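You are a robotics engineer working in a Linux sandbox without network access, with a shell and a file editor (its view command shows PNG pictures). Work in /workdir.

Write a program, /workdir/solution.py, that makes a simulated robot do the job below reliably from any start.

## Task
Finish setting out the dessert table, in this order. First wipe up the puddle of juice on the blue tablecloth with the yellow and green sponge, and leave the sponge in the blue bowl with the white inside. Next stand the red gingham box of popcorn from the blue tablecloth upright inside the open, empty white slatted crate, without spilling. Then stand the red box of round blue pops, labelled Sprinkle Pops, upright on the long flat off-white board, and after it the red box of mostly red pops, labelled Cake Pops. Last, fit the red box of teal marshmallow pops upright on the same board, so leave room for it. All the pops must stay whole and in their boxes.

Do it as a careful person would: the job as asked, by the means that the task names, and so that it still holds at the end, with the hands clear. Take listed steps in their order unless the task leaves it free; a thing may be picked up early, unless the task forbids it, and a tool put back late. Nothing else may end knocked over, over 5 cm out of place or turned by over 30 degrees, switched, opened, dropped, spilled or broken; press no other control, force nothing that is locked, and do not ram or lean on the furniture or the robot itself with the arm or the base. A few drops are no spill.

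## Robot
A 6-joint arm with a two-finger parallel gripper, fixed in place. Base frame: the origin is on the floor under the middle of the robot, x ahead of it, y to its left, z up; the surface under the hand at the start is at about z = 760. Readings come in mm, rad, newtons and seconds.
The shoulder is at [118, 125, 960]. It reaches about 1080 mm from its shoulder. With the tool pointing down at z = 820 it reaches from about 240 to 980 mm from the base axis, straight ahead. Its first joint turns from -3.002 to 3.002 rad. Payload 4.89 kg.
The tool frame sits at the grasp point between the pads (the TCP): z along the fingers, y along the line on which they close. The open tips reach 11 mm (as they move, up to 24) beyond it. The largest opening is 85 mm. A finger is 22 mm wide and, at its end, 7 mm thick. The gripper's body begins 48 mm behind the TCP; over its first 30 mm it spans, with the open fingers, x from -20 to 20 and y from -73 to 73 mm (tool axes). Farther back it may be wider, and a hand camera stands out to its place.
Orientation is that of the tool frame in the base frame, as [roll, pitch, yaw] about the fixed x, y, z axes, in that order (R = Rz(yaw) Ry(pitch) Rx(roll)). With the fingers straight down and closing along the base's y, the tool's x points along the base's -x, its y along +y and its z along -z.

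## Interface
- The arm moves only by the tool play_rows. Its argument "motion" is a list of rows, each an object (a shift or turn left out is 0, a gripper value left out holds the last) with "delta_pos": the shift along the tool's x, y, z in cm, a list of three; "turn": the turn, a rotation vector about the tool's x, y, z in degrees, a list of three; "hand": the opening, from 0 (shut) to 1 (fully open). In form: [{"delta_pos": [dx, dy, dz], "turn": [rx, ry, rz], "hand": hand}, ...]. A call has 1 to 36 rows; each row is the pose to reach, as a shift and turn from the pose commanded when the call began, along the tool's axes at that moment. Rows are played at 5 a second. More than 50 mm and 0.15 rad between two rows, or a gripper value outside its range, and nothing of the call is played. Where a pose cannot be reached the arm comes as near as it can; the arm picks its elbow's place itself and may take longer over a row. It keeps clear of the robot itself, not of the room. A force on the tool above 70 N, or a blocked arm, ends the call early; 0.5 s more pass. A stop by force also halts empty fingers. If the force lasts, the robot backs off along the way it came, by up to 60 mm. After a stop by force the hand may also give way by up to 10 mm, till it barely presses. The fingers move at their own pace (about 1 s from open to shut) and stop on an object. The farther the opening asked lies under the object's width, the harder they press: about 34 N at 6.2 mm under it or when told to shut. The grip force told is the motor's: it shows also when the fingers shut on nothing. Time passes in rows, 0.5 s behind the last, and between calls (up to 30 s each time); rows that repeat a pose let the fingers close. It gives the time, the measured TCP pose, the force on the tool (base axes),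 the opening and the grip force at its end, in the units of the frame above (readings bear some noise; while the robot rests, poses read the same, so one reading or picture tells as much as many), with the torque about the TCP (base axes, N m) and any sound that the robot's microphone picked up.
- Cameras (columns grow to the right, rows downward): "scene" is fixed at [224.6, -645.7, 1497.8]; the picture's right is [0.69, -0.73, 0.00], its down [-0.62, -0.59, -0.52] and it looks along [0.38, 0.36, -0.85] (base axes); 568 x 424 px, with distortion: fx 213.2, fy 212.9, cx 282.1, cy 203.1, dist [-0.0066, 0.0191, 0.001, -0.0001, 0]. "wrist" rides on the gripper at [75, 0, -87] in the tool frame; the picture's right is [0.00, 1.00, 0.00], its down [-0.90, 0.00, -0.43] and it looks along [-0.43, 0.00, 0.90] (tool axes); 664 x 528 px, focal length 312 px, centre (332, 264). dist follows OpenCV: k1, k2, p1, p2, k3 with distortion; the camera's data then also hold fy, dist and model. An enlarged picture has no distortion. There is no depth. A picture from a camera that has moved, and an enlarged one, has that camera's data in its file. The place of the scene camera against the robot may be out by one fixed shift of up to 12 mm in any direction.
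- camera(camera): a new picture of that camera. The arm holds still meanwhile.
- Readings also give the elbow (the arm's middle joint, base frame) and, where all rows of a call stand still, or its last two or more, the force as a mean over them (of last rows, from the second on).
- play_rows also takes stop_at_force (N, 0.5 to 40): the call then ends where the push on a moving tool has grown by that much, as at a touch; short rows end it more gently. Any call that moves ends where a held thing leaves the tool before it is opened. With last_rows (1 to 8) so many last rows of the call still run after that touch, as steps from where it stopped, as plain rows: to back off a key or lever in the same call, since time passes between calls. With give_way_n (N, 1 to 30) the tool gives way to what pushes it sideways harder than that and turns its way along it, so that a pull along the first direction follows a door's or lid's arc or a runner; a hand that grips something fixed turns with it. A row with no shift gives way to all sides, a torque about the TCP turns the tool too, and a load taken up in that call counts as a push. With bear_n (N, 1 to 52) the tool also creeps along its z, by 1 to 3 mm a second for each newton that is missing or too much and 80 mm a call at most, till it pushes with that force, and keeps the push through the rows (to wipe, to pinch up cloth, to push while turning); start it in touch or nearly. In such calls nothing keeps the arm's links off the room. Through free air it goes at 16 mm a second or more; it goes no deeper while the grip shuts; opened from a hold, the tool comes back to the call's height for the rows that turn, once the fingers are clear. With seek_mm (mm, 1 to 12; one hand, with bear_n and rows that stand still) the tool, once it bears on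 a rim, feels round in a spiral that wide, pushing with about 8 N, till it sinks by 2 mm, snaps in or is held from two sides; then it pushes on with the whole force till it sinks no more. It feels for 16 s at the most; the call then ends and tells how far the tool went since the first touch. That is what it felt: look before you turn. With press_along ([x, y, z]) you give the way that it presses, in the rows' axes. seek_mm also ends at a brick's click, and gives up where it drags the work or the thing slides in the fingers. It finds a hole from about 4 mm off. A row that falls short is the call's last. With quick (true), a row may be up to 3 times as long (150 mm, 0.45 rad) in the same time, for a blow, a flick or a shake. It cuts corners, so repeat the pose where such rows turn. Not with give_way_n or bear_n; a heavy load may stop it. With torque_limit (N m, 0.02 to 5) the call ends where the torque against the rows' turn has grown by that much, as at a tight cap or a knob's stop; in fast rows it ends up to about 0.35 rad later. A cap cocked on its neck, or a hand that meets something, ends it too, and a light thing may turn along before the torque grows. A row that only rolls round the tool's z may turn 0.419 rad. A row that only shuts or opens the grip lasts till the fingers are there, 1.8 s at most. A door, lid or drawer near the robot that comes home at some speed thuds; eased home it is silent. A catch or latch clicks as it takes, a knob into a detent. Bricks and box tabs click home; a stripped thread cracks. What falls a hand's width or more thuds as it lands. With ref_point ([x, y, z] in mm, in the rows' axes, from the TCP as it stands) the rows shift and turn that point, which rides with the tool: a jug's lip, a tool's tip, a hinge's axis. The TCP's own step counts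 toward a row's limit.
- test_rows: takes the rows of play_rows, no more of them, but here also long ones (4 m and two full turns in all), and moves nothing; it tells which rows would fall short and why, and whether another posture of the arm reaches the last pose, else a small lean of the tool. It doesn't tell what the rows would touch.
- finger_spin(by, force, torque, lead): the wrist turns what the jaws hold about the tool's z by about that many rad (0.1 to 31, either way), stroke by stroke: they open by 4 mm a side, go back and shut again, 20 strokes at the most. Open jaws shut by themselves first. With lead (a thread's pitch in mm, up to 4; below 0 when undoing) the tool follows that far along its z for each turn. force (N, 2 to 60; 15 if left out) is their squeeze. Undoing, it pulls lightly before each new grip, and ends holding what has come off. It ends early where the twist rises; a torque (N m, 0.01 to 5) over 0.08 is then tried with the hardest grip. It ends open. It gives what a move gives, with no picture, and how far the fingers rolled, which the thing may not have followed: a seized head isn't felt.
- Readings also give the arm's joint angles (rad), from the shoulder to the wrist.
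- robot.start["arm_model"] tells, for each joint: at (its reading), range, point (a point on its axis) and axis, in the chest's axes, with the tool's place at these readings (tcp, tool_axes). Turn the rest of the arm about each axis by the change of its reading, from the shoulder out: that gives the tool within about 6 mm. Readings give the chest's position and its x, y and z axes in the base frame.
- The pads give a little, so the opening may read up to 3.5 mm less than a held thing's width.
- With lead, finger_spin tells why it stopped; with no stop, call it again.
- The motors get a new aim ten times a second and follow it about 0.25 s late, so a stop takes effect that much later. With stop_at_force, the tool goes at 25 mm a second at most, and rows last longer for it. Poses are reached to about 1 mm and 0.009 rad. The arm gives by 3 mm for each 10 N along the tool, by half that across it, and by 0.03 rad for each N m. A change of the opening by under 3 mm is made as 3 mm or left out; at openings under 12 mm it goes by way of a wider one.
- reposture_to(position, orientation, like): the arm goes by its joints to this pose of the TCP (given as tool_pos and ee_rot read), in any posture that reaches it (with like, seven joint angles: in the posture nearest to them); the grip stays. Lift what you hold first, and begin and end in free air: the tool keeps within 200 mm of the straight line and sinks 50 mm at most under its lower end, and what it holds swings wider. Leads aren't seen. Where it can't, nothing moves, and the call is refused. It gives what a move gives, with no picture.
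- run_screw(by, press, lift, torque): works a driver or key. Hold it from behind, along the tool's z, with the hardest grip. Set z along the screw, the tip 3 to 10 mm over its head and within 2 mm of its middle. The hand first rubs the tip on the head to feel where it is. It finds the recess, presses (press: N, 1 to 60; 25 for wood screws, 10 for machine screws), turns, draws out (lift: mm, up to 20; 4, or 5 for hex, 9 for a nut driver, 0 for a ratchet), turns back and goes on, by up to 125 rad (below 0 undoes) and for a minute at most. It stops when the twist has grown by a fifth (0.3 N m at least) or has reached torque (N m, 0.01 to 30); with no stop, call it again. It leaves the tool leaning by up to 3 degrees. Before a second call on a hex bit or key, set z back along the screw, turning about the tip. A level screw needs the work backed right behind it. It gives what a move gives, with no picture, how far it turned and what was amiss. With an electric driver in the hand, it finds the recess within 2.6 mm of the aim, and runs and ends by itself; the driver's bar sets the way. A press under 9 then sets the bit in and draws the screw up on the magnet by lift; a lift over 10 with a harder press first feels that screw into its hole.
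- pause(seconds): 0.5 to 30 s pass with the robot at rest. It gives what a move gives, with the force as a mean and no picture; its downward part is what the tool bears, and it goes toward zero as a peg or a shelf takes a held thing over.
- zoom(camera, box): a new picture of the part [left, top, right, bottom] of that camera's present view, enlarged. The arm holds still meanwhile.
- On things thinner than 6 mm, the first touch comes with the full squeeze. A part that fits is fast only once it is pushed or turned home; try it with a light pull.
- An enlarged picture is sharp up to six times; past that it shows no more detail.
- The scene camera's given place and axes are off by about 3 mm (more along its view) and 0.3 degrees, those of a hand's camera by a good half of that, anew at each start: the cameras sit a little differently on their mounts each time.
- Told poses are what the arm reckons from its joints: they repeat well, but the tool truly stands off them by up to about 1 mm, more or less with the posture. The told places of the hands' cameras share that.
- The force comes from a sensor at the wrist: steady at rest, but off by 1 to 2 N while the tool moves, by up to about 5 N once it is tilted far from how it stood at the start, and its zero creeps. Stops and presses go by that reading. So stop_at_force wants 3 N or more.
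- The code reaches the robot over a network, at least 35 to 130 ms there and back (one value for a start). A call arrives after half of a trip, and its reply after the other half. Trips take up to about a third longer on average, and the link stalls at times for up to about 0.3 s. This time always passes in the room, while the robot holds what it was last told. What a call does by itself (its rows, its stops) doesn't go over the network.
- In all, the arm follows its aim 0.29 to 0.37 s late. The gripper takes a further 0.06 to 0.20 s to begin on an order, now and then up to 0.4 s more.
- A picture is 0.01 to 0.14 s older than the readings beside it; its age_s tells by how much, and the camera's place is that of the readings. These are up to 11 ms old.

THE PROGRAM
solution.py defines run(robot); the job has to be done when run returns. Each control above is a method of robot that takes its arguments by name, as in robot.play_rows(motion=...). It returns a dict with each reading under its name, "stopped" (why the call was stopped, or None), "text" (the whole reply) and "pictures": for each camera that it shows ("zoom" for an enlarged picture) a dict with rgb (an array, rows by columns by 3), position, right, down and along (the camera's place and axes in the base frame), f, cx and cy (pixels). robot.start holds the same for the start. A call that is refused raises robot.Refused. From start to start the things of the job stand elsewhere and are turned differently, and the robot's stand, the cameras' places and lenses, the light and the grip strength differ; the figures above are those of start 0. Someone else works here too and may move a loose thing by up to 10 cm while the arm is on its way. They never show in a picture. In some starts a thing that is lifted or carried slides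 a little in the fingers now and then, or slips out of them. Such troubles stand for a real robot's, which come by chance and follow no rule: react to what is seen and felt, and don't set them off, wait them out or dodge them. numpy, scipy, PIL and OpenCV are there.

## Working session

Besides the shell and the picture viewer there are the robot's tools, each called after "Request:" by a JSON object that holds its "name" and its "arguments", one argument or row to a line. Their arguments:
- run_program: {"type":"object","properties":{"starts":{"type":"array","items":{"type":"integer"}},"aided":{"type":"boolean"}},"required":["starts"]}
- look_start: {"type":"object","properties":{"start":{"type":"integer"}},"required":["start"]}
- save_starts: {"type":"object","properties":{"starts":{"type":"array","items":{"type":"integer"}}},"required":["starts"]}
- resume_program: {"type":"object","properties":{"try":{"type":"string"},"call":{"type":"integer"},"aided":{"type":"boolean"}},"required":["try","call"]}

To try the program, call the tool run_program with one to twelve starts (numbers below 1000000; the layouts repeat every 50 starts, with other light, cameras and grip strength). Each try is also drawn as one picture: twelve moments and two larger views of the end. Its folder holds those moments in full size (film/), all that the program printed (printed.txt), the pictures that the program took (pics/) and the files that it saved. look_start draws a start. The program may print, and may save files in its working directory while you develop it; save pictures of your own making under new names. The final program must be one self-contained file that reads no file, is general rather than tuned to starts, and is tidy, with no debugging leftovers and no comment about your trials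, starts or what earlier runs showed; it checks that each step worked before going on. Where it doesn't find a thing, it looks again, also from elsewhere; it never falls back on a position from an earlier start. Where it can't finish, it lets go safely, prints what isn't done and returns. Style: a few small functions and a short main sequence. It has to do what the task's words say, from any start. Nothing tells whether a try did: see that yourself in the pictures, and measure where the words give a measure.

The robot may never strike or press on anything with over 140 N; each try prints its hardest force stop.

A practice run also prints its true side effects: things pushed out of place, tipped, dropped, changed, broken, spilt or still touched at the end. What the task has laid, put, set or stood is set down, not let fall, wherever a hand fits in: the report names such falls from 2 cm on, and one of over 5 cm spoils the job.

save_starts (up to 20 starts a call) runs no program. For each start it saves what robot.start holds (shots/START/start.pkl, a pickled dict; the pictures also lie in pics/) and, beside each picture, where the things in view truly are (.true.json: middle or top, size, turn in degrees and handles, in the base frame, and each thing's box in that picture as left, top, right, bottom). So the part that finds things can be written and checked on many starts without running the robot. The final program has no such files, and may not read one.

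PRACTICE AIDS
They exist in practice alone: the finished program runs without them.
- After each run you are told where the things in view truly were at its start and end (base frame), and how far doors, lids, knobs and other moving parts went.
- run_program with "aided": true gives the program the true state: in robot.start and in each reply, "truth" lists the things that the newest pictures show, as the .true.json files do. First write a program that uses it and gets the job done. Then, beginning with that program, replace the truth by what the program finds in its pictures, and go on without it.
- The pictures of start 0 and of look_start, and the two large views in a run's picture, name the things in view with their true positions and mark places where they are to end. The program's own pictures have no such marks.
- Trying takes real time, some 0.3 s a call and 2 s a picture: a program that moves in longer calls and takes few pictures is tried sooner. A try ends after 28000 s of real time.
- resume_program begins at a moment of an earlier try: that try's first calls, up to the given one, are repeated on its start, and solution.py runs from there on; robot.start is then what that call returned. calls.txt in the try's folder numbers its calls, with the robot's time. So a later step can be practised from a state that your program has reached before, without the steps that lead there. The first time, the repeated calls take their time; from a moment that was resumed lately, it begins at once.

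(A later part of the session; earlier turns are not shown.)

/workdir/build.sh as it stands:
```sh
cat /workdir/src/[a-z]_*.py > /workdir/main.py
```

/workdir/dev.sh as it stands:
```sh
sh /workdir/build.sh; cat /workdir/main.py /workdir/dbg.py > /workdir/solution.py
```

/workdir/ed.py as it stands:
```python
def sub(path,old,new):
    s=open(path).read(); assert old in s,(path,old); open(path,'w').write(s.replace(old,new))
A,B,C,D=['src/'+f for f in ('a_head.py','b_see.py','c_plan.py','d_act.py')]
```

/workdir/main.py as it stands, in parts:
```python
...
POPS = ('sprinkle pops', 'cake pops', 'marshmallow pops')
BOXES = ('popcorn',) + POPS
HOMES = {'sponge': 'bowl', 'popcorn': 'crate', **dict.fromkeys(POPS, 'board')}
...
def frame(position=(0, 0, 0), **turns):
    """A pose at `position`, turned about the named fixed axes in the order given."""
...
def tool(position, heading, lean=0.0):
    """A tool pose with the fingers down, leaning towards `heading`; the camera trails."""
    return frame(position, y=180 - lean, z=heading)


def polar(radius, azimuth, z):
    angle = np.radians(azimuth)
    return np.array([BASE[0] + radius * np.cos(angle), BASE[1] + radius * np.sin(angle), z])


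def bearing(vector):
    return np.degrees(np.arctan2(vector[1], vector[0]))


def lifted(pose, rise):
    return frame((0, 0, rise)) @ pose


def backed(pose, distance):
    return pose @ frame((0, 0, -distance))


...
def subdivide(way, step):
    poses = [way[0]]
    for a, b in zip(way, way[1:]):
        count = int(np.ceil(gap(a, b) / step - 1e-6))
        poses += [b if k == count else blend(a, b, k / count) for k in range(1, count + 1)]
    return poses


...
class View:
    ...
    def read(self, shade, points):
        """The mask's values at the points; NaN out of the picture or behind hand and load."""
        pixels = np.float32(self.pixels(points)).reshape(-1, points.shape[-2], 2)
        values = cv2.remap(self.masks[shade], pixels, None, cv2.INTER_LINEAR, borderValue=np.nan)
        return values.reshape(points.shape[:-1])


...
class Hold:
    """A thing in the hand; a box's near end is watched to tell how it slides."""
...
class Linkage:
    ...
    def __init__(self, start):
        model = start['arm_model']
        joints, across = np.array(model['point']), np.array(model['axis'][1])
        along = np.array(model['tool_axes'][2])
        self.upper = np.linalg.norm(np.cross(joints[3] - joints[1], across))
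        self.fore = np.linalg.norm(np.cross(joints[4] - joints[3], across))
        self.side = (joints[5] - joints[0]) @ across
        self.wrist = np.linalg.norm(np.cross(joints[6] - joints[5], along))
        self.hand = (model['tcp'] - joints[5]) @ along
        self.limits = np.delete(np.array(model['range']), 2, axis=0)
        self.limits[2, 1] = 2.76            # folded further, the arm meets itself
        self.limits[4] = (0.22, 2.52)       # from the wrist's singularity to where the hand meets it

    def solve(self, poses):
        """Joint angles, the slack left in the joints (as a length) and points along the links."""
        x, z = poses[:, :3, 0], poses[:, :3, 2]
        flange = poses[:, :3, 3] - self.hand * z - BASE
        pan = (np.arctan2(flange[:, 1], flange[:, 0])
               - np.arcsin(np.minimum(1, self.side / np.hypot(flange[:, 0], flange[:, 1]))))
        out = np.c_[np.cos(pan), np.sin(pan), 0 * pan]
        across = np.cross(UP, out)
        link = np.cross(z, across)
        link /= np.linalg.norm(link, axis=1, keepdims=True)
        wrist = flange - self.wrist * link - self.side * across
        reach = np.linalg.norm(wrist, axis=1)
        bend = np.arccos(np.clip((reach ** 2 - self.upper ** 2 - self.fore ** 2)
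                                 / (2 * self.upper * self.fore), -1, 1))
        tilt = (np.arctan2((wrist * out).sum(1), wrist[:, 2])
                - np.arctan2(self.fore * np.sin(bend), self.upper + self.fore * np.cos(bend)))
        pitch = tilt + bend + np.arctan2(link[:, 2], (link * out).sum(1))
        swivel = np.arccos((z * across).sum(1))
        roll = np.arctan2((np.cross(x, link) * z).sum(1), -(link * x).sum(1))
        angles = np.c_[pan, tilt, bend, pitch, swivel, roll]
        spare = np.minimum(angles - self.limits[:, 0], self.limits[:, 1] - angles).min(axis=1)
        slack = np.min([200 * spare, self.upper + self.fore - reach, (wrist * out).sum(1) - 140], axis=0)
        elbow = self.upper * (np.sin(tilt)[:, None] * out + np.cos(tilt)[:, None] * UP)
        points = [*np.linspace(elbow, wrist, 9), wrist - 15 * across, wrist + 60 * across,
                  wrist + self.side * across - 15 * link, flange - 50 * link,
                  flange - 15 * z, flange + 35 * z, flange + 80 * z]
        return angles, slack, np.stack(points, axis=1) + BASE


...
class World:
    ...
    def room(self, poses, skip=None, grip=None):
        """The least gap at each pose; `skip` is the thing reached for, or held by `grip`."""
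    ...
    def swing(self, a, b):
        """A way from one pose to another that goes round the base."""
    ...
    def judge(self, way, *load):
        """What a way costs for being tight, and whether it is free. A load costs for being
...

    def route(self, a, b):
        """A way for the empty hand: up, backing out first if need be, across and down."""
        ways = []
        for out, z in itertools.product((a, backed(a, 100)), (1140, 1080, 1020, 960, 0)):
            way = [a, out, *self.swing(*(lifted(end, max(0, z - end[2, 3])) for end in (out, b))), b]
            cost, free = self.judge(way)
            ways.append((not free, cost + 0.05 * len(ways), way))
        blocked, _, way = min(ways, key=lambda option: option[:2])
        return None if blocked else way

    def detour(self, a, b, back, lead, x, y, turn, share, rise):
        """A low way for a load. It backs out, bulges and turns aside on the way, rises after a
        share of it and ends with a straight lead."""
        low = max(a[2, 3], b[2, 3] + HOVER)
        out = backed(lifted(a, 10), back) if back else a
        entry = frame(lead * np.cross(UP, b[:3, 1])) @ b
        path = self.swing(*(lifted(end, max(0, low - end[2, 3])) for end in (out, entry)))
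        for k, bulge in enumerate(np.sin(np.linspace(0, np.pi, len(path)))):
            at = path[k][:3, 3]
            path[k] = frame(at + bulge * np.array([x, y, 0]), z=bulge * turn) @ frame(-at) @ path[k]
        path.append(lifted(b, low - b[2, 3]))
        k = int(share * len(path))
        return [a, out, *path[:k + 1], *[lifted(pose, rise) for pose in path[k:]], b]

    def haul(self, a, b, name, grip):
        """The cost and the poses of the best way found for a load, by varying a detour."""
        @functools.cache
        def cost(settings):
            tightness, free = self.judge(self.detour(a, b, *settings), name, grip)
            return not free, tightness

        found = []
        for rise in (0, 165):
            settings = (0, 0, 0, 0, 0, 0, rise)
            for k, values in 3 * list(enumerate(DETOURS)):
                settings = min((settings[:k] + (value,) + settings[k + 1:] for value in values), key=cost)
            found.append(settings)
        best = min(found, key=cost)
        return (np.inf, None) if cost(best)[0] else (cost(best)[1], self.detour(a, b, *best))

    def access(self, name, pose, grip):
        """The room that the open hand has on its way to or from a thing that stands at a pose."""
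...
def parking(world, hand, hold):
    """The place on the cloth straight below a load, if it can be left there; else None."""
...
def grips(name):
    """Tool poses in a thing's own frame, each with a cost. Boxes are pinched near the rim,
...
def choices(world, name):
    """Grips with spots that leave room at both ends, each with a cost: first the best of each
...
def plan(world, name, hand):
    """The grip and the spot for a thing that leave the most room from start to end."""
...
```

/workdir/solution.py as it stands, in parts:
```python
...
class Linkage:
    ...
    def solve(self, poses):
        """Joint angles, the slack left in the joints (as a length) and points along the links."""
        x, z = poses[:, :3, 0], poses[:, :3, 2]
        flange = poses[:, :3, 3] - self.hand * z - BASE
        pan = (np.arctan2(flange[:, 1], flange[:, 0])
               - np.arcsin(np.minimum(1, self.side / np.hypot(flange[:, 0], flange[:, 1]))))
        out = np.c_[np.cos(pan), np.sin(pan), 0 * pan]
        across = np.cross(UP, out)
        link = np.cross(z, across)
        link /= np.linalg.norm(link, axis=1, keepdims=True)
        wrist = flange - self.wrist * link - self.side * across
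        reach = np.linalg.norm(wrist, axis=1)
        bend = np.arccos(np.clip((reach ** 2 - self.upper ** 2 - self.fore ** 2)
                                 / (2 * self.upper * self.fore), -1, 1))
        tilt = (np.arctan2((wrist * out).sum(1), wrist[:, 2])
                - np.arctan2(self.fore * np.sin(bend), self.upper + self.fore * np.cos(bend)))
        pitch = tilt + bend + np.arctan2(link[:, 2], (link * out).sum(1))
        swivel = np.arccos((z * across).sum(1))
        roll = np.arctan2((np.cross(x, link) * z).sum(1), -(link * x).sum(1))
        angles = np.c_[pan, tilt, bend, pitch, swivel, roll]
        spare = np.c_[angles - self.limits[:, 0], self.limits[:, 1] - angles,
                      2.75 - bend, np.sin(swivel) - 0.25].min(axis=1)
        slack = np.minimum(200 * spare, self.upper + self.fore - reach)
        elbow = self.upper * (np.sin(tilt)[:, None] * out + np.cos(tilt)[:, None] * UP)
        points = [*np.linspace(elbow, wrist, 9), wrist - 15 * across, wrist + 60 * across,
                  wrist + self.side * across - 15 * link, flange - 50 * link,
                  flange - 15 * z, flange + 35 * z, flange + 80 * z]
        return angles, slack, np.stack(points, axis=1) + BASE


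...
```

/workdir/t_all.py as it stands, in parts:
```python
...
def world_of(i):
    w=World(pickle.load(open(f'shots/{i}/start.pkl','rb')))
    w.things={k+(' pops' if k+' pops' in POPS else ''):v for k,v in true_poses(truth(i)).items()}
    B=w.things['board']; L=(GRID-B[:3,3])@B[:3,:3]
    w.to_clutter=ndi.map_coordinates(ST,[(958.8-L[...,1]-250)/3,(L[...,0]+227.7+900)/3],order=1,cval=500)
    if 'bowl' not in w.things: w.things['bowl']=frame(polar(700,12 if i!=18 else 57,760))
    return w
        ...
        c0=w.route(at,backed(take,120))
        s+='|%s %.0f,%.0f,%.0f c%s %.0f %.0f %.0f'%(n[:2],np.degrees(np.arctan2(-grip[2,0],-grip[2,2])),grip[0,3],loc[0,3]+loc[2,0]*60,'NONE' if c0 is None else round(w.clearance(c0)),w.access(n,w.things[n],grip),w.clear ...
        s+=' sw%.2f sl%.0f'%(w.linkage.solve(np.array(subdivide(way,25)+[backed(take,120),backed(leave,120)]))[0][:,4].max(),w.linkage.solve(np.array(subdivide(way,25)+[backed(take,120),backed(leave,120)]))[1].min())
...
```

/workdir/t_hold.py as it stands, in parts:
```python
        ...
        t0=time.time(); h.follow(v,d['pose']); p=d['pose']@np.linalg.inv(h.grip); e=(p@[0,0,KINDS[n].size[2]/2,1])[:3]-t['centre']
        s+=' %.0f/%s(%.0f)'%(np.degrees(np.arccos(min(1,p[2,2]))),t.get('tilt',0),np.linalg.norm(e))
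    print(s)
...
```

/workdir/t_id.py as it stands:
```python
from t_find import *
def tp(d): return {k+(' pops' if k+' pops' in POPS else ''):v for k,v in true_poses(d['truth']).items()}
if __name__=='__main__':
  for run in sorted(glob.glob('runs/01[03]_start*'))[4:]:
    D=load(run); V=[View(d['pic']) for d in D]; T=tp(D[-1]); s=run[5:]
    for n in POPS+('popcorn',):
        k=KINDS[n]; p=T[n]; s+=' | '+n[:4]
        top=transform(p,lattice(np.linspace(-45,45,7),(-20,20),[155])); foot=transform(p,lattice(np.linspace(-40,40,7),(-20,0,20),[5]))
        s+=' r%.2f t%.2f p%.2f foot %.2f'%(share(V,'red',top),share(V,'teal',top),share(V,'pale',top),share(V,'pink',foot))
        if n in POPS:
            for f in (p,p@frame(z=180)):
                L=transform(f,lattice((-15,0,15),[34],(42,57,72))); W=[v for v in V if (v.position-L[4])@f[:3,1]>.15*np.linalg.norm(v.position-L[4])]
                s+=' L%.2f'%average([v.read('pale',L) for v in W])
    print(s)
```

```bash
cd /workdir && cat > t_f.py <<'EOF'
from t_all import *
np.set_printoptions(precision=2,suppress=True,linewidth=200)
for i in map(int,sys.argv[1:]):
    w=world_of(i); at=tool(polar(790,-73,1200),117,-28)
    grip,spot=plan(w,'sponge',at); w.things['sponge']=spot; at=backed(spot@grip,120)
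    n='popcorn'; print(i,w.things[n][:3,3],len(choices(w,n)))
    for c,g in grips(n):
        take=w.things[n]@g; P=np.array([take,backed(take,120),lifted(backed(take,120),100)])
        a,s,l=w.linkage.solve(P)
        print(round(np.degrees(np.arctan2(-g[2,0],-g[2,2]))),round(g[0,3]),g[1,1].round(),'acc %.0f'%w.access(n,w.things[n],g),s.round(),a[1],w.route(at,backed(take,120)) is not None)
    for c,g,sp in choices(w,n): print('  ch',round(c,2),round(np.degrees(np.arctan2(-g[2,0],-g[2,2]))),round(g[0,3]),g[1,1].round(),sp[:2,3].round(),w.haul(w.things[n]@g,sp@g,n,g)[0])
EOF
python t_f.py 15 24
```

```text
15 [ 306. -398.  760.] 0
15 0 1.0 acc 19 [54. 50. 50.] [-1.24  0.16  1.67  1.59  1.66  2.81] True
15 0 -1.0 acc 67 [ 87. 111. 113.] [-1.41 -0.27  2.2   2.16  1.44 -0.51] True
25 -5 1.0 acc 4 [44. 39. 39.] [-1.2   0.33  1.47  1.38  1.7   2.86] True
25 5 -1.0 acc 63 [60. 48. 48.] [-1.53 -0.43  2.38  2.31  1.32 -0.59] True
25 -31 1.0 acc 5 [42. 37. 37.] [-1.19  0.39  1.38  1.35  1.7   2.87] True
25 31 -1.0 acc 34 [48. 19. 19.] [-1.59 -0.52  2.42  2.24  1.3  -0.65] True
35 -31 1.0 acc -12 [33. 28. 28.] [-1.17  0.55  1.18  1.14  1.73  2.91] True
35 31 -1.0 acc -40 [ 24. -40. -40.] [-1.76 -0.7   2.59  2.32  1.12 -0.77] False
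45 -31 1.0 acc -17 [24. 19. 19.] [-1.15  0.72  0.97  0.92  1.75  2.96] True
45 31 -1.0 acc -102 [   3. -102. -102.] [-2.01 -0.94  2.74  2.2   0.88 -0.97] False
24 [ 279. -392.  760.] 0
15 0 1.0 acc 17 [4. 2. 2.] [-1.34  0.12  1.72  1.58  1.6   3.04] True
15 0 -1.0 acc 72 [77. 94. 94.] [-1.4  -0.32  2.24  2.18  1.53 -0.15] True
25 -5 1.0 acc -1 [ 1. -1. -1.] [-1.33  0.28  1.52  1.37  1.61  3.06] False
25 5 -1.0 acc 47 [51. 32. 32.] [-1.44 -0.47  2.42  2.38  1.49 -0.18] True
25 -31 1.0 acc -2 [-0. -2. -2.] [-1.33  0.34  1.44  1.35  1.61  3.06] False
25 31 -1.0 acc 18 [39.  3.  3.] [-1.46 -0.57  2.46  2.32  1.48 -0.2 ] True
35 -31 1.0 acc -4 [-3. -4. -4.] [-1.32  0.5   1.25  1.15  1.62  3.08] False
35 31 -1.0 acc -51 [ 16. -51. -51.] [-1.53 -0.72  2.63  2.51  1.41 -0.24] False
45 -31 1.0 acc -7 [-5. -7. -7.] [-1.31  0.67  1.06  0.94  1.62  3.09] False
45 31 -1.0 acc -103 [  -4. -103. -103.] [-1.64 -0.9   2.81  2.65  1.29 -0.29] False
```

```bash
cd /workdir && python - <<'EOF'
from ed import *
sub(C,"slack = np.min([200 * spare, self.upper + self.fore - reach, (wrist * out).sum(1) - 140], axis=0)","slack = np.minimum(200 * spare, self.upper + self.fore - reach)")
sub(C,'''        self.limits[2, 1] = 2.76            # folded further, the arm meets itself
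        self.limits[4] = (0.22, 2.52)       # from the wrist's singularity to where the hand meets it
''','''        # Narrower ranges keep the arm from folding onto itself and off the wrist's singularity.
        self.limits[1, 0], self.limits[2, 1], self.limits[4] = -0.85, 2.76, (0.22, 2.52)
''')
EOF
sh build.sh; (for k in 0 1; do OMP_NUM_THREADS=1 python t_all.py $(seq $k 2 49) > all$k.txt 2>&1 & done; wait); f(){ cat $@ | sort -n | sed -E 's/ c[0-9NOE-]+ [0-9-]+ [0-9-]+ [0-9-]+//g; s/ H[0-9]+\/[0-9]+//g; s/ sw[0-9.]+ sl[0-9-]+//g; s/ [0-9]+s$//; s/-0\b/0/g'; }; diff <(f old/all/*) <(f all[01].txt) | grep '^[<>]' | cut -c1-40; grep -c FAIL all[01].txt; cat all[01].txt | sort -n | awk -F'|' '{print $1,$3}' | awk '{if ($5<12||$6<8||$7<12||$9+0<0|| substr($9,3)+0<8) print}'
```

```text
Still running in the background as job /tmp/bash_jobs.1000/8e7652cbc068 (pid 7108).
```

```bash
cd /workdir; J=/tmp/bash_jobs.1000/8e7652cbc068; for i in $(seq 50); do [ -f $J/rc ] && break; sleep 10; done; cat $J/rc $J/stdout $J/stderr; wc -l all[01].txt
```

```text
0
< 5|sp 0,0,0|po 25,-5,0|sp 45,-32,-118|c
> 5|sp 0,0,0|po 45,-31,0|sp 45,-32,-118|
< 17|sp 0,0,0|po 25,5,0|sp 45,-32,-118|c
> 17|sp 0,0,0|po 25,31,0|sp 45,-32,-118|
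< 31|sp -10,0,0|po 25,-31,0|sp 45,-32,-1
> 31|sp 0,0,0|po 35,-31,0|sp 45,-32,-118
< 34|sp -30,0,-21|po 25,5,0|sp 45,-32,-1
> 34|sp -30,0,-21|po 35,31,0|sp 45,-32,-
< 40|sp 0,0,0|po 25,-5,0|sp 45,-32,-118|
> 40|sp 0,0,0|po 45,-31,0|sp 45,-32,-118
all0.txt:0
all1.txt:0
3 po 25,-5,-0 c77 50 14 42 sw2.01 sl2 H719/952
6 po 35,-31,-90 c6 6 8 30 sw1.51 sl7 H909/909
13 po 25,-5,-0 c77 48 14 42 sw1.99 sl2 H720/811
32 po 35,31,0 c52 7 7 30 sw2.18 sl17 H670/753
36 po 25,-31,-0 c63 51 14 30 sw2.01 sl6 H654/766
41 po 25,31,-0 c77 14 14 30 sw2.01 sl6 H722/854
43 po 25,5,-0 c77 58 14 42 sw2.00 sl2 H733/810
45 po 45,31,-0 c19 19 14 29 sw2.36 sl4 H693/818
46 po 25,5,-0 c77 40 14 42 sw2.01 sl2 H714/878
48 po 25,-5,-0 c21 21 14 42 sw1.61 sl2 H773/885
   25 all0.txt
   25 all1.txt
   50 total
```

```bash
cd /workdir && cat > t_park.py <<'EOF'
from t_all import *
import types
rng=np.random.default_rng(0)
def d(g): return '%.0f,%.0f'%(np.degrees(np.arctan2(-g[2,0],-g[2,2])),g[0,3])
for i in map(int,sys.argv[1:]):
    w=world_of(i); at=tool(polar(790,-73,1200),117,-28)
    for n in HOMES:
        grip,spot=plan(w,n,at); origin=w.things.pop(n)
        if n in BOXES:
            way=subdivide(w.haul(origin@grip,spot@grip,n,grip)[1][:-1],30)[1:]
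            s='%d %s %s:'%(i,n[:4],d(grip))
            for hand in way[5::(6 if n=='popcorn' else 3)]:
                p=parking(w,hand,types.SimpleNamespace(name=n,planned=grip))
                if p is None: s+=' -'; continue
                w.things[n]=p@frame((*rng.normal(0,3,2),0),z=rng.normal(0,3))
                try: g2,s2=plan(w,n,at); s+=' %s(%.0f)'%(d(g2),w.access(n,w.things[n],g2))
                except Trouble: s+=' FAIL(%.0f %.0f %.0f)'%(*p[:2,3],bearing(p[:3,0]))
                w.things.pop(n)
            print(s,flush=True)
        w.things[n]=spot
EOF
(OMP_NUM_THREADS=1 timeout 560 python t_park.py 20 3 15 32 > p0.txt 2>&1 & OMP_NUM_THREADS=1 timeout 560 python t_park.py 6 24 44 0 > p1.txt 2>&1; wait); cat p0.txt p1.txt
```

```text
20 popc 35,31: 25,31(50) 25,31(39) - - -
20 spri 45,-32: 45,-32(49) - - - - - - -
20 cake 55,-34: - 60,-34(30) 65,-34(38) 65,-34(27) 65,-34(35) 65,-34(55) 65,-34(40) 65,-34(39) - -
Traceback (most recent call last):
  File "/workdir/t_park.py", line 8, in <module>
    grip,spot=plan(w,n,at); origin=w.things.pop(n)
              ~~~~^^^^^^^^
  File "/workdir/main.py", line 817, in plan
    raise Trouble(f'there is no room to move the {name}')
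main.Trouble: there is no room to move the marshmallow pops
6 popc 35,-31: - - 35,-31(10) - - - -
6 spri 45,-32: 45,-32(44) - - - - - - -
6 cake 55,-34: - 60,-34(41) 65,-34(43) 65,-34(52) 65,-34(57) 65,-34(50) 65,-34(53) 60,-34(31) - -
Traceback (most recent call last):
  File "/workdir/t_park.py", line 8, in <module>
    grip,spot=plan(w,n,at); origin=w.things.pop(n)
              ~~~~^^^^^^^^
  File "/workdir/main.py", line 817, in plan
    raise Trouble(f'there is no room to move the {name}')
main.Trouble: there is no room to move the marshmallow pops
```

```bash
cd /workdir && cat > t_r.py <<'EOF'
from t_all import *
np.set_printoptions(precision=2,suppress=True,linewidth=200)
w=world_of(20); at=tool(polar(790,-73,1200),117,-28)
for n in list(HOMES)[:-1]: w.things[n]=plan(w,n,at)[1]
n='marshmallow pops'
for c,g,sp in choices(w,n):
    b=backed(w.things[n]@g,120); print(round(c,2),round(np.degrees(np.arctan2(-g[2,0],-g[2,2]))),g[0,3],w.route(at,b) is not None)
    for z in (1140,1020):
        way=np.array(subdivide([at,*w.swing(at,lifted(b,max(0,z-b[2,3]))),b],25)); r=w.room(way); k=r.argmin()
        a,s,l=w.linkage.solve(way); print('  ',z,k,len(way),round(r[k]),way[k][:3,3],a[k],s[k].round())
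EOF
python t_r.py
```

```text
0.43 75 -34.0 False
   1140 72 90 -12 [ 265.08 -560.06 1144.62] [-1.78  0.44  1.19  0.7   0.71 -2.63] 85.0
   1020 71 85 -14 [ 265.58 -562.74 1036.15] [-1.79  0.45  1.46  1.05  0.68 -2.55] 92.0
0.63 70 -34.0 False
   1140 73 89 -9 [ 266.72 -555.28 1143.85] [-1.76  0.45  1.16  0.72  0.78 -2.61] 88.0
   1020 72 84 -10 [ 267.21 -557.99 1033.85] [-1.77  0.46  1.43  1.07  0.75 -2.54] 103.0
```

```bash
cd /workdir && python - <<'EOF'
from ed import *
sub(C,"        return None if blocked else way\n","        return self.haul(a, b)[1] if blocked else way\n")
sub(C,'''"""A way for the empty hand: up, backing out first if need be, across and down."""''','''"""A way for the empty hand: up, backing out first if need be, across and down; or
        else by a detour. None if there is no way."""''')
sub(C,"def haul(self, a, b, name, grip):","def haul(self, a, b, *load):")
sub(C,"self.judge(self.detour(a, b, *settings), name, grip)","self.judge(self.detour(a, b, *settings), *load)")
sub(C,'''"""The cost and the poses of the best way found for a load, by varying a detour."""''','''"""The cost and the poses of the best way found by varying a detour."""''')
EOF
sh build.sh; python t_r.py | grep -v '^  '; (OMP_NUM_THREADS=1 timeout 540 python t_park.py 20 3 15 32 > p0.txt 2>&1 & OMP_NUM_THREADS=1 timeout 540 python t_park.py 6 24 44 0 > p1.txt 2>&1; wait); cat p0.txt p1.txt
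```

```text
0.43 75 -34.0 False
0.63 70 -34.0 True
20 popc 35,31: 25,31(50) 25,31(39) - - -
20 spri 45,-32: 45,-32(49) - - - - - - -
20 cake 55,-34: - 60,-34(30) 65,-34(38) 65,-34(27) 65,-34(35) 65,-34(55) 65,-34(40) 65,-34(39) - -
20 mars 70,-34: 75,-34(11) 75,-34(11) 75,-34(19) 75,-34(24) 75,-34(19) 70,-34(41) 70,-34(36) 70,-34(36) -
3 popc 25,-5: 25,-5(29) 25,-5(18) - - - - - -
3 spri 45,-32: 45,-32(31) - - - - - - -
3 cake 50,-34: 50,-34(24) 50,-34(29) - - - - -
3 mars 75,-34: 75,-34(32) 75,-34(23) 75,-34(25) 70,-34(44) 70,-34(38) 70,-34(37) 70,-34(36) 70,-34(36) -
15 popc 35,31: 35,31(54) 35,31(2) - - - -
15 spri 45,-32: 45,-32(42) - - - - - - -
15 cake 55,-34: - 60,-34(23) 65,-34(37) 65,-34(57) 65,-34(57) 65,-34(57) 65,-34(57) 70,-34(36) - -
15 mars 75,-34: 75,-34(30) 75,-34(23) 75,-34(25) 75,-34(19) 70,-34(41) 70,-34(37) 70,-34(36) 70,-34(36) -
32 popc 35,31: 35,-31(13) - - - - - -
32 spri 45,-32: 45,-32(50) - - - - - - -
32 cake 50,-34: 50,-34(11) 50,-34(14) - - - - -
32 mars 75,-34: 75,-34(34) 75,-34(23) 75,-34(23) 70,-34(45) 70,-34(38) 70,-34(36) 70,-34(36) 70,-34(36) -
6 popc 35,-31: - - 35,-31(10) - - - -
6 spri 45,-32: 45,-32(44) - - - - - - -
6 cake 55,-34: - 60,-34(41) 65,-34(43) 65,-34(52) 65,-34(57) 65,-34(50) 65,-34(53) 60,-34(31) - -
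6 mars 75,-34: 75,-34(32) 75,-34(24) 75,-34(23) 75,-34(25) 70,-34(44) 70,-34(38) 70,-34(37) 70,-34(36) -
24 popc 35,31: 35,31(41) 35,31(41) - - -
24 spri 45,-32: 45,-32(46) - - - - - - -
24 cake 50,-34: 55,-34(36) 50,-34(20) - - - - -
24 mars 75,-34: 75,-34(36) 75,-34(23) 75,-34(26) 75,-34(19) 70,-34(38) 70,-34(36) 70,-34(36) 70,-34(36) -
44 popc 25,-5: 25,-5(66) - - -
44 spri 45,-32: 45,-32(43) - - - - - - -
44 cake 50,-34: 50,-34(14) 50,-34(30) - - - - -
44 mars 75,-34: 75,-34(34) 75,-34(23) 75,-34(22) 70,-34(41) 70,-34(38) 70,-34(36) 70,-34(36) 70,-34(36) -
0 popc 45,-31: 45,-31(55) 25,-31(59) 25,-31(54) - - - - -
0 spri 45,-32: 45,-32(45) - - - - - - -
0 cake 55,-34: - 60,-34(30) 65,-34(45) 65,-34(41) 65,-34(46) 65,-34(57) 65,-34(57) 65,-34(57) - -
0 mars 75,-34: 75,-34(18) 75,-34(28) 75,-34(28) 75,-34(22) 70,-34(40) 70,-34(36) 70,-34(36) 70,-34(36) -
```

```bash
cd /workdir && python - <<'EOF'
from ed import *
s=open(C).read()
i=s.index('    def route(self, a, b):'); j=s.index('    def detour(')
s=s[:i]+'''    def route(self, a, b):
        """A way for the empty hand: up, across and down, if need be backing out first or
        coming in from ahead; or else a detour. None if there is no way."""
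        for into in (b, lifted(backed(b, -100), 220)):
            ways = []
            for out, z in itertools.product((a, backed(a, 100)), (1140, 1080, 1020, 960, 0)):
                across = self.swing(*(lifted(end, max(0, z - end[2, 3])) for end in (out, into)))
                way = [a, out, *across, into, b]
                cost, free = self.judge(way)
                ways.append((not free, cost + 0.05 * len(ways), way))
            blocked, _, way = min(ways, key=lambda option: option[:2])
            if not blocked:
                return way
        return self.haul(a, b)[1]

'''+s[j:]
open(C,'w').write(s)
EOF
sh build.sh; python t_r.py | grep -v '^  '; grep -n "across, entry" -A4 src/d_act.py
```

```text
0.43 75 -34.0 True
0.63 70 -34.0 True
137:    *across, entry = way_to(arm, world, far if roomy else backed(take, STANDOFF))
138-    arm.move(*across)
139-    check_table(arm, world)
140-    arm.move(entry)
141-    close_views = []
```

```bash
cd /workdir && python - <<'EOF'
from ed import *
sub(C,"for into in (b, lifted(backed(b, -100), 220)):","for ending in ([b], [lifted(backed(b, -100), 220), b]):")
sub(C,'''for end in (out, into)))
                way = [a, out, *across, into, b]
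''','''for end in (out, ending[0])))
                way = [a, out, *across, *ending]
''')
EOF
sh dev.sh; python t_r.py | grep -v '^  '; cat t_disp.py
```

```text
0.43 75 -34.0 True
0.63 70 -34.0 True
from t_all import *
from t_wipe import puddle_of
def outline(n,p):
    l,w,_=KINDS[n].size
    if n=='bowl': a=np.linspace(0,6.28,24); return transform(p,np.c_[124*np.cos(a),124*np.sin(a),0*a])
    return transform(p,lattice(np.linspace(-l/2,l/2,7),np.linspace(-w/2,w/2,4),[0]))
def case(seed):
    rng=np.random.default_rng(seed); i=int(rng.integers(50)); w=world_of(i); n=list(HOMES)[seed%5]
    for _ in range(200):
        a=rng.uniform(0,6.28); d=rng.uniform(40,100); p=frame((d*np.cos(a),d*np.sin(a),0))@w.things[n]@frame(z=rng.uniform(-15,15)); O=outline(n,p)
        cells=np.rint((O-GRID[0,0])[:,:2]/CELL).astype(int); edge=(O-w.things['board'][:3,3])@w.things['board'][:3,1]
        if min(outside(m,q,O).min() for m,q in w.things.items() if m!=n)>25 and w.to_clutter[tuple(cells.T)].min()>25 and edge.max()<680: break
    rel=transform(np.linalg.inv(w.things[n]),p[None,:3,3])[0]; w.things[n]=p
    return i,n,rel,w
if __name__=='__main__':
  for seed in range(int(sys.argv[1]),int(sys.argv[2])):
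    i,m,rel,w=case(seed); s=''; worst=99; hi=0
    for n in HOMES:
        try: grip,spot=plan(w,n)
        except Trouble: s+=' FAIL '+n[:4]; w.things.pop(n); continue
        c,way=w.haul(w.things[n]@grip,spot@grip,n,grip); cl=min(w.access(n,w.things[n],grip),w.clearance(way,n,grip)); 
        if cl<5: s+=' %s tight %.0f'%(n[:4],cl)
        if n in POPS and np.array(way)[:,2,3].max()-grip[2,3]-760>50: s+=' %s high'%n[:4]
        w.things[n]=spot
    if s: print(seed,i,m[:4],np.int32(rel[:2]),s,flush=True)
```

Request:
{"name": "run_program", "arguments": {
  "starts": [520,526,531,532,534,535]
}}

```text
start 520: the program ran to its end; ended at 410 s after 191 calls; force stops 0; side effects: none; picture: runs/027_start520/film.png
truly, at the start (base frame, mm): sponge middle [283.0, -353.0, 776.0]; spare bowl top [651.0, 28.0, 768.0], turned -135.0 degrees; gingham popcorn box middle [94.0, -465.0, 842.0], turned -138.0 degrees; sprinkle pop box middle [580.0, -438.0, 816.0], turned -135.0 degrees; long white board middle [803.0, -553.0, 764.0], turned -135.0 degrees; cake pop box middle [672.0, -276.0, 816.0], turned -135.0 degrees; marshmallow pop box middle [368.0, -438.0, 816.0], turned -135.0 degrees; marshmallow pop middle [389.0, -397.0, 859.0], turned -136.0 degrees; marshmallow pop middle [372.0, -414.0, 864.0], turned -135.0 degrees; marshmallow pop middle [401.0, -427.0, 862.0], turned -134.0 degrees; marshmallow pop middle [356.0, -430.0, 865.0], turned -135.0 degrees; marshmallow pop middle [385.0, -444.0, 866.0], turned -135.0 degrees; marshmallow pop middle [369.0, -460.0, 868.0], turned -135.0 degrees; marshmallow pop middle [341.0, -446.0, 859.0], turned -134.0 degrees; marshmallow pop middle [353.0, -475.0, 865.0], turned -136.0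 degrees; blue sprinkle cake pop middle [550.0, -448.0, 864.0], turned -134.0 degrees
truly, at the end (base frame, mm): sponge middle [647.0, 27.0, 784.0]; spare bowl top [651.0, 28.0, 768.0], turned -135.0 degrees; gingham popcorn box middle [539.0, -861.0, 848.0], turned -66.0 degrees; sprinkle pop box middle [719.0, -633.0, 825.0], turned 134.0 degrees; long white board middle [803.0, -553.0, 764.0], turned -135.0 degrees; cake pop box middle [886.0, -466.0, 825.0], turned 135.0 degrees; marshmallow pop box middle [799.0, -546.0, 825.0], turned 134.0 degrees; blue sprinkle cake pop middle [690.0, -637.0, 882.0], turned 134.0 degrees; blue sprinkle cake pop middle [712.0, -660.0, 883.0], turned 134.0 degrees; blue sprinkle cake pop middle [710.0, -603.0, 873.0], turned 134.0 degrees; blue sprinkle cake pop middle [733.0, -682.0, 884.0], turned 135.0 degrees; chocolate cake pop middle [733.0, -627.0, 869.0], turned 134.0 degrees; marshmallow pop middle [762.0, -530.0, 874.0], turned 134.0 degrees; marshmallow pop middle [777.0, -546.0, 877.0], turned 136.0 degrees; marshmallow pop middle [793.0, -562.0, 874.0], turned 134.0 degrees; marshmallow pop middle [775.0, -501.0, 873.0], turned 135.0 degrees
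truly, parts that move: right medium pinwheel vanes turns from 0 (shut) to 360 (open) degrees: 0 at the start, 0 to 0 on the way, 0 at the end
The dessert table is set out.

start 526: the program ran to its end; ended at 391 s after 181 calls; force stops 0; side effects: none; picture: runs/027_start526/film.png
truly, at the start (base frame, mm): sponge middle [111.0, -380.0, 776.0]; spare bowl top [651.0, 28.0, 768.0], turned -135.0 degrees; gingham popcorn box middle [84.0, -578.0, 842.0], turned -142.0 degrees; sprinkle pop box middle [580.0, -438.0, 816.0], turned -135.0 degrees; long white board middle [803.0, -553.0, 764.0], turned -135.0 degrees; cake pop box middle [672.0, -276.0, 816.0], turned -135.0 degrees; marshmallow pop box middle [368.0, -438.0, 816.0], turned -135.0 degrees; marshmallow pop middle [372.0, -414.0, 864.0], turned -135.0 degrees; marshmallow pop middle [389.0, -397.0, 859.0], turned -136.0 degrees; marshmallow pop middle [356.0, -430.0, 865.0], turned -135.0 degrees; marshmallow pop middle [401.0, -427.0, 862.0], turned -134.0 degrees; marshmallow pop middle [385.0, -444.0, 866.0], turned -135.0 degrees; marshmallow pop middle [369.0, -460.0, 868.0], turned -135.0 degrees; marshmallow pop middle [341.0, -446.0, 859.0], turned -134.0 degrees; marshmallow pop middle [323.0, -463.0, 864.0], turned -134.0 degrees; marshmallow pop middle [353.0, -475.0, 865.0], turned -136.0 degrees
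truly, at the end (base frame, mm): sponge middle [643.0, 27.0, 785.0]; spare bowl top [651.0, 28.0, 768.0], turned -135.0 degrees; gingham popcorn box middle [544.0, -866.0, 848.0], turned -66.0 degrees; sprinkle pop box middle [723.0, -635.0, 825.0], turned 135.0 degrees; long white board middle [803.0, -553.0, 764.0], turned -135.0 degrees; cake pop box middle [891.0, -469.0, 825.0], turned 135.0 degrees; marshmallow pop box middle [805.0, -552.0, 825.0], turned 134.0 degrees; blue sprinkle cake pop middle [694.0, -639.0, 882.0], turned 135.0 degrees; blue sprinkle cake pop middle [717.0, -662.0, 883.0], turned 135.0 degrees; blue sprinkle cake pop middle [713.0, -605.0, 873.0], turned 136.0 degrees; blue sprinkle cake pop middle [738.0, -683.0, 884.0], turned 135.0 degrees; chocolate cake pop middle [736.0, -629.0, 869.0], turned 135.0 degrees; marshmallow pop middle [768.0, -537.0, 874.0], turned 134.0 degrees; marshmallow pop middle [783.0, -553.0, 877.0], turned 135.0 degrees; marshmallow pop middle [780.0, -508.0, 873.0], turned 135.0 degrees; marshmallow pop middle [799.0, -569.0, 875.0], turned 134.0 degrees
truly, parts that move: right medium pinwheel vanes turns from 0 (shut) to 360 (open) degrees: 0 at the start, 0 to 0 on the way, 0 at the end
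The dessert table is set out.

start 531: the program ran to its end; ended at 396 s after 184 calls; force stops 0; side effects: none; picture: runs/027_start531/film.png
truly, at the start (base frame, mm): sponge middle [271.0, -227.0, 776.0]; spare bowl top [651.0, 28.0, 768.0], turned -135.0 degrees; gingham popcorn box middle [162.0, -470.0, 842.0], turned 81.0 degrees; sprinkle pop box middle [580.0, -438.0, 816.0], turned -135.0 degrees; long white board middle [803.0, -553.0, 764.0], turned -135.0 degrees; cake pop box middle [672.0, -276.0, 816.0], turned -135.0 degrees; marshmallow pop box middle [368.0, -438.0, 816.0], turned -135.0 degrees; marshmallow pop middle [372.0, -414.0, 864.0], turned -135.0 degrees; marshmallow pop middle [401.0, -427.0, 862.0], turned -134.0 degrees; marshmallow pop middle [389.0, -397.0, 859.0], turned -136.0 degrees; marshmallow pop middle [385.0, -444.0, 866.0], turned -135.0 degrees; marshmallow pop middle [356.0, -430.0, 865.0], turned -135.0 degrees; marshmallow pop middle [369.0, -460.0, 868.0], turned -135.0 degrees; blue sprinkle cake pop middle [550.0, -448.0, 864.0], turned -134.0 degrees; marshmallow pop middle [353.0, -475.0, 865.0], turned -136.0 degrees; marshmallow pop middle [341.0, -446.0, 859.0], turned -134.0 degrees
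truly, at the end (base frame, mm): sponge middle [652.0, 27.0, 784.0]; gingham popcorn box middle [539.0, -862.0, 848.0], turned 113.0 degrees; sprinkle pop box middle [721.0, -635.0, 825.0], turned 136.0 degrees; long white board middle [803.0, -553.0, 764.0], turned -135.0 degrees; cake pop box middle [888.0, -470.0, 825.0], turned 135.0 degrees; marshmallow pop box middle [805.0, -552.0, 825.0], turned 135.0 degrees; blue sprinkle cake pop middle [693.0, -640.0, 882.0], turned 135.0 degrees; blue sprinkle cake pop middle [715.0, -662.0, 883.0], turned 136.0 degrees; blue sprinkle cake pop middle [711.0, -605.0, 873.0], turned 136.0 degrees; blue sprinkle cake pop middle [737.0, -683.0, 884.0], turned 137.0 degrees; chocolate cake pop middle [735.0, -629.0, 869.0], turned 135.0 degrees; marshmallow pop middle [768.0, -537.0, 874.0], turned 135.0 degrees; marshmallow pop middle [783.0, -553.0, 877.0], turned 136.0 degrees; marshmallow pop middle [780.0, -507.0, 873.0], turned 136.0 degrees; marshmallow pop middle [800.0, -569.0, 874.0], turned 135.0 degrees; marshmallow pop middle [797.0, -525.0, 868.0], turned 136.0 degrees
truly, parts that move: right medium pinwheel vanes turns from 0 (shut) to 360 (open) degrees: 0 at the start, 0 to 0 on the way, 0 at the end
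The dessert table is set out.

start 532: the program ran to its end; ended at 378 s after 181 calls; force stops 0; side effects: none; picture: runs/027_start532/film.png
truly, at the start (base frame, mm): sponge middle [364.0, -311.0, 776.0]; spare bowl top [752.0, 108.0, 768.0], turned -35.0 degrees; gingham popcorn box middle [307.0, -482.0, 842.0], turned 157.0 degrees; right popcorn crate top [647.0, -832.0, 766.0], turned -157.0 degrees; sprinkle pop box middle [686.0, -403.0, 816.0], turned -135.0 degrees; long white board middle [909.0, -517.0, 764.0], turned -135.0 degrees; cake pop box middle [778.0, -240.0, 816.0], turned -135.0 degrees; marshmallow pop box middle [474.0, -403.0, 816.0], turned -135.0 degrees; marshmallow pop middle [429.0, -428.0, 864.0], turned -134.0 degrees; marshmallow pop middle [447.0, -411.0, 859.0], turned -134.0 degrees; marshmallow pop middle [459.0, -440.0, 865.0], turned -136.0 degrees; marshmallow pop middle [462.0, -395.0, 865.0], turned -135.0 degrees; marshmallow pop middle [475.0, -425.0, 868.0], turned -135.0 degrees; marshmallow pop middle [478.0, -378.0, 864.0], turned -135.0 degrees; marshmallow pop middle [491.0, -408.0, 866.0], turned -135.0 degrees; marshmallow pop middle [495.0, -362.0, 859.0], turned -136.0 degrees
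truly, at the end (base frame, mm): gingham popcorn box middle [645.0, -828.0, 848.0], turned -66.0 degrees; sprinkle pop box middle [829.0, -603.0, 825.0], turned 135.0 degrees; long white board middle [909.0, -517.0, 764.0], turned -135.0 degrees; cake pop box middle [995.0, -438.0, 825.0], turned 134.0 degrees; marshmallow pop box middle [910.0, -519.0, 825.0], turned 134.0 degrees; blue sprinkle cake pop middle [800.0, -607.0, 882.0], turned 134.0 degrees; blue sprinkle cake pop middle [819.0, -573.0, 873.0], turned 135.0 degrees; blue sprinkle cake pop middle [823.0, -630.0, 883.0], turned 135.0 degrees; marshmallow pop middle [873.0, -504.0, 874.0], turned 134.0 degrees; blue sprinkle cake pop middle [844.0, -651.0, 884.0], turned 136.0 degrees; chocolate cake pop middle [842.0, -597.0, 869.0], turned 135.0 degrees; marshmallow pop middle [888.0, -520.0, 877.0], turned 135.0 degrees; marshmallow pop middle [886.0, -475.0, 873.0], turned 135.0 degrees; wrapped sailboat biscuit middle [666.0, -645.0, 831.0], turned -168.0 degrees; marshmallow pop middle [904.0, -536.0, 874.0], turned 135.0 degrees; marshmallow pop middle [903.0, -492.0, 868.0], turned 135.0 degrees
The dessert table is set out.

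start 534: the program ran to its end; ended at 384 s after 181 calls; force stops 0; side effects: none; picture: runs/027_start534/film.png
truly, at the start (base frame, mm): sponge middle [295.0, -368.0, 776.0]; spare bowl top [694.0, 105.0, 768.0], turned 50.0 degrees; gingham popcorn box middle [137.0, -515.0, 842.0], turned -178.0 degrees; sprinkle pop box middle [651.0, -368.0, 816.0], turned -135.0 degrees; long white board middle [874.0, -482.0, 764.0], turned -135.0 degrees; cake pop box middle [743.0, -205.0, 816.0], turned -135.0 degrees; marshmallow pop box middle [438.0, -368.0, 816.0], turned -135.0 degrees; marshmallow pop middle [460.0, -327.0, 859.0], turned -136.0 degrees; marshmallow pop middle [471.0, -356.0, 862.0], turned -134.0 degrees; marshmallow pop middle [443.0, -343.0, 864.0], turned -135.0 degrees; marshmallow pop middle [455.0, -373.0, 866.0], turned -135.0 degrees; marshmallow pop middle [426.0, -359.0, 865.0], turned -135.0 degrees; marshmallow pop middle [439.0, -389.0, 868.0], turned -135.0 degrees; blue sprinkle cake pop middle [621.0, -377.0, 864.0], turned -134.0 degrees; chocolate cake pop middle [644.0, -354.0, 860.0], turned -135.0 degrees; marshmallow pop middle [411.0, -375.0, 859.0], turned -134.0 degrees
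truly, at the end (base frame, mm): sponge middle [692.0, 108.0, 784.0]; gingham popcorn box middle [611.0, -795.0, 848.0], turned -68.0 degrees; sprinkle pop box middle [793.0, -566.0, 825.0], turned 133.0 degrees; long white board middle [874.0, -482.0, 764.0], turned -135.0 degrees; cake pop box middle [961.0, -399.0, 825.0], turned 135.0 degrees; marshmallow pop box middle [874.0, -481.0, 825.0], turned 135.0 degrees; blue sprinkle cake pop middle [764.0, -569.0, 882.0], turned 133.0 degrees; blue sprinkle cake pop middle [786.0, -593.0, 883.0], turned 133.0 degrees; blue sprinkle cake pop middle [784.0, -536.0, 873.0], turned 136.0 degrees; blue sprinkle cake pop middle [807.0, -615.0, 884.0], turned 135.0 degrees; chocolate cake pop middle [807.0, -560.0, 869.0], turned 133.0 degrees; marshmallow pop middle [837.0, -465.0, 874.0], turned 134.0 degrees; marshmallow pop middle [852.0, -481.0, 877.0], turned 135.0 degrees; marshmallow pop middle [868.0, -497.0, 874.0], turned 135.0 degrees; marshmallow pop middle [849.0, -436.0, 873.0], turned 136.0 degrees; wrapped sailboat biscuit middle [631.0, -609.0, 831.0], turned -168.0 degrees
truly, parts that move: right medium pinwheel vanes turns from 0 (shut) to 360 (open) degrees: 0 at the start, 0 to 0 on the way, 0 at the end
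The dessert table is set out.

start 535: the program ran to its end; ended at 406 s after 193 calls; force stops 0; side effects: none; picture: runs/027_start535/film.png
truly, at the start (base frame, mm): sponge middle [196.0, -292.0, 776.0]; spare bowl top [723.0, 145.0, 768.0], turned 50.0 degrees; gingham popcorn box middle [113.0, -401.0, 842.0], turned -67.0 degrees; right popcorn crate top [577.0, -832.0, 766.0], turned -157.0 degrees; sprinkle pop box middle [615.0, -403.0, 816.0], turned -135.0 degrees; long white board middle [839.0, -517.0, 764.0], turned -135.0 degrees; cake pop box middle [707.0, -240.0, 816.0], turned -135.0 degrees; marshmallow pop box middle [403.0, -403.0, 816.0], turned -135.0 degrees; marshmallow pop middle [359.0, -428.0, 864.0], turned -134.0 degrees; marshmallow pop middle [388.0, -440.0, 865.0], turned -136.0 degrees; marshmallow pop middle [376.0, -411.0, 859.0], turned -134.0 degrees; marshmallow pop middle [404.0, -425.0, 868.0], turned -135.0 degrees; marshmallow pop middle [391.0, -395.0, 865.0], turned -135.0 degrees; wrapped lifebuoy biscuit middle [253.0, -729.0, 831.0], turned -164.0 degrees; marshmallow pop middle [420.0, -408.0, 866.0], turned -135.0 degrees; wrapped lifebuoy biscuit middle [254.0, -729.0, 813.0], turned -167.0 degrees
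truly, at the end (base frame, mm): gingham popcorn box middle [580.0, -828.0, 848.0], turned 111.0 degrees; sprinkle pop box middle [756.0, -600.0, 825.0], turned 133.0 degrees; long white board middle [839.0, -517.0, 764.0], turned -135.0 degrees; cake pop box middle [925.0, -435.0, 825.0], turned 134.0 degrees; marshmallow pop box middle [839.0, -516.0, 825.0], turned 132.0 degrees; blue sprinkle cake pop middle [727.0, -603.0, 882.0], turned 133.0 degrees; blue sprinkle cake pop middle [749.0, -627.0, 883.0], turned 133.0 degrees; blue sprinkle cake pop middle [748.0, -570.0, 873.0], turned 133.0 degrees; blue sprinkle cake pop middle [770.0, -649.0, 884.0], turned 134.0 degrees; chocolate cake pop middle [770.0, -594.0, 869.0], turned 133.0 degrees; marshmallow pop middle [803.0, -499.0, 874.0], turned 132.0 degrees; marshmallow pop middle [818.0, -516.0, 877.0], turned 133.0 degrees; marshmallow pop middle [833.0, -532.0, 875.0], turned 133.0 degrees; marshmallow pop middle [817.0, -470.0, 873.0], turned 133.0 degrees; marshmallow pop middle [833.0, -489.0, 868.0], turned 133.0 degrees; marshmallow pop middle [848.0, -504.0, 874.0], turned 132.0 degrees
The dessert table is set out.
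```

```bash
cd /workdir && cp main.py good_027.py && cat > dbg_force.py <<'EOF'

# ---- development: pretend that boxes slid, to exercise parking and taking anew
_rng=np.random.default_rng(); _slid=Hold.slid; _cnt={}
def slid(self):
    if self.name in BOXES and not getattr(self,'forced',0) and _cnt.get(self.name,0)<(2 if self.name==POPS[-1] else 1) and _rng.random()<0.7:
        _cnt[self.name]=_cnt.get(self.name,0)+1; self.forced=1
    return getattr(self,'forced',0) or _slid(self)
Hold.slid=slid
EOF
sh dev.sh; cat dbg_force.py >> solution.py; sed -i 's/plan(w,n)/plan(w,n,tool(polar(790,-73,1200),117,-28))/' t_disp.py; (OMP_NUM_THREADS=1 nohup python t_disp.py 0 100 > disp0.txt 2>&1 &)
```

```text
(no output)
```

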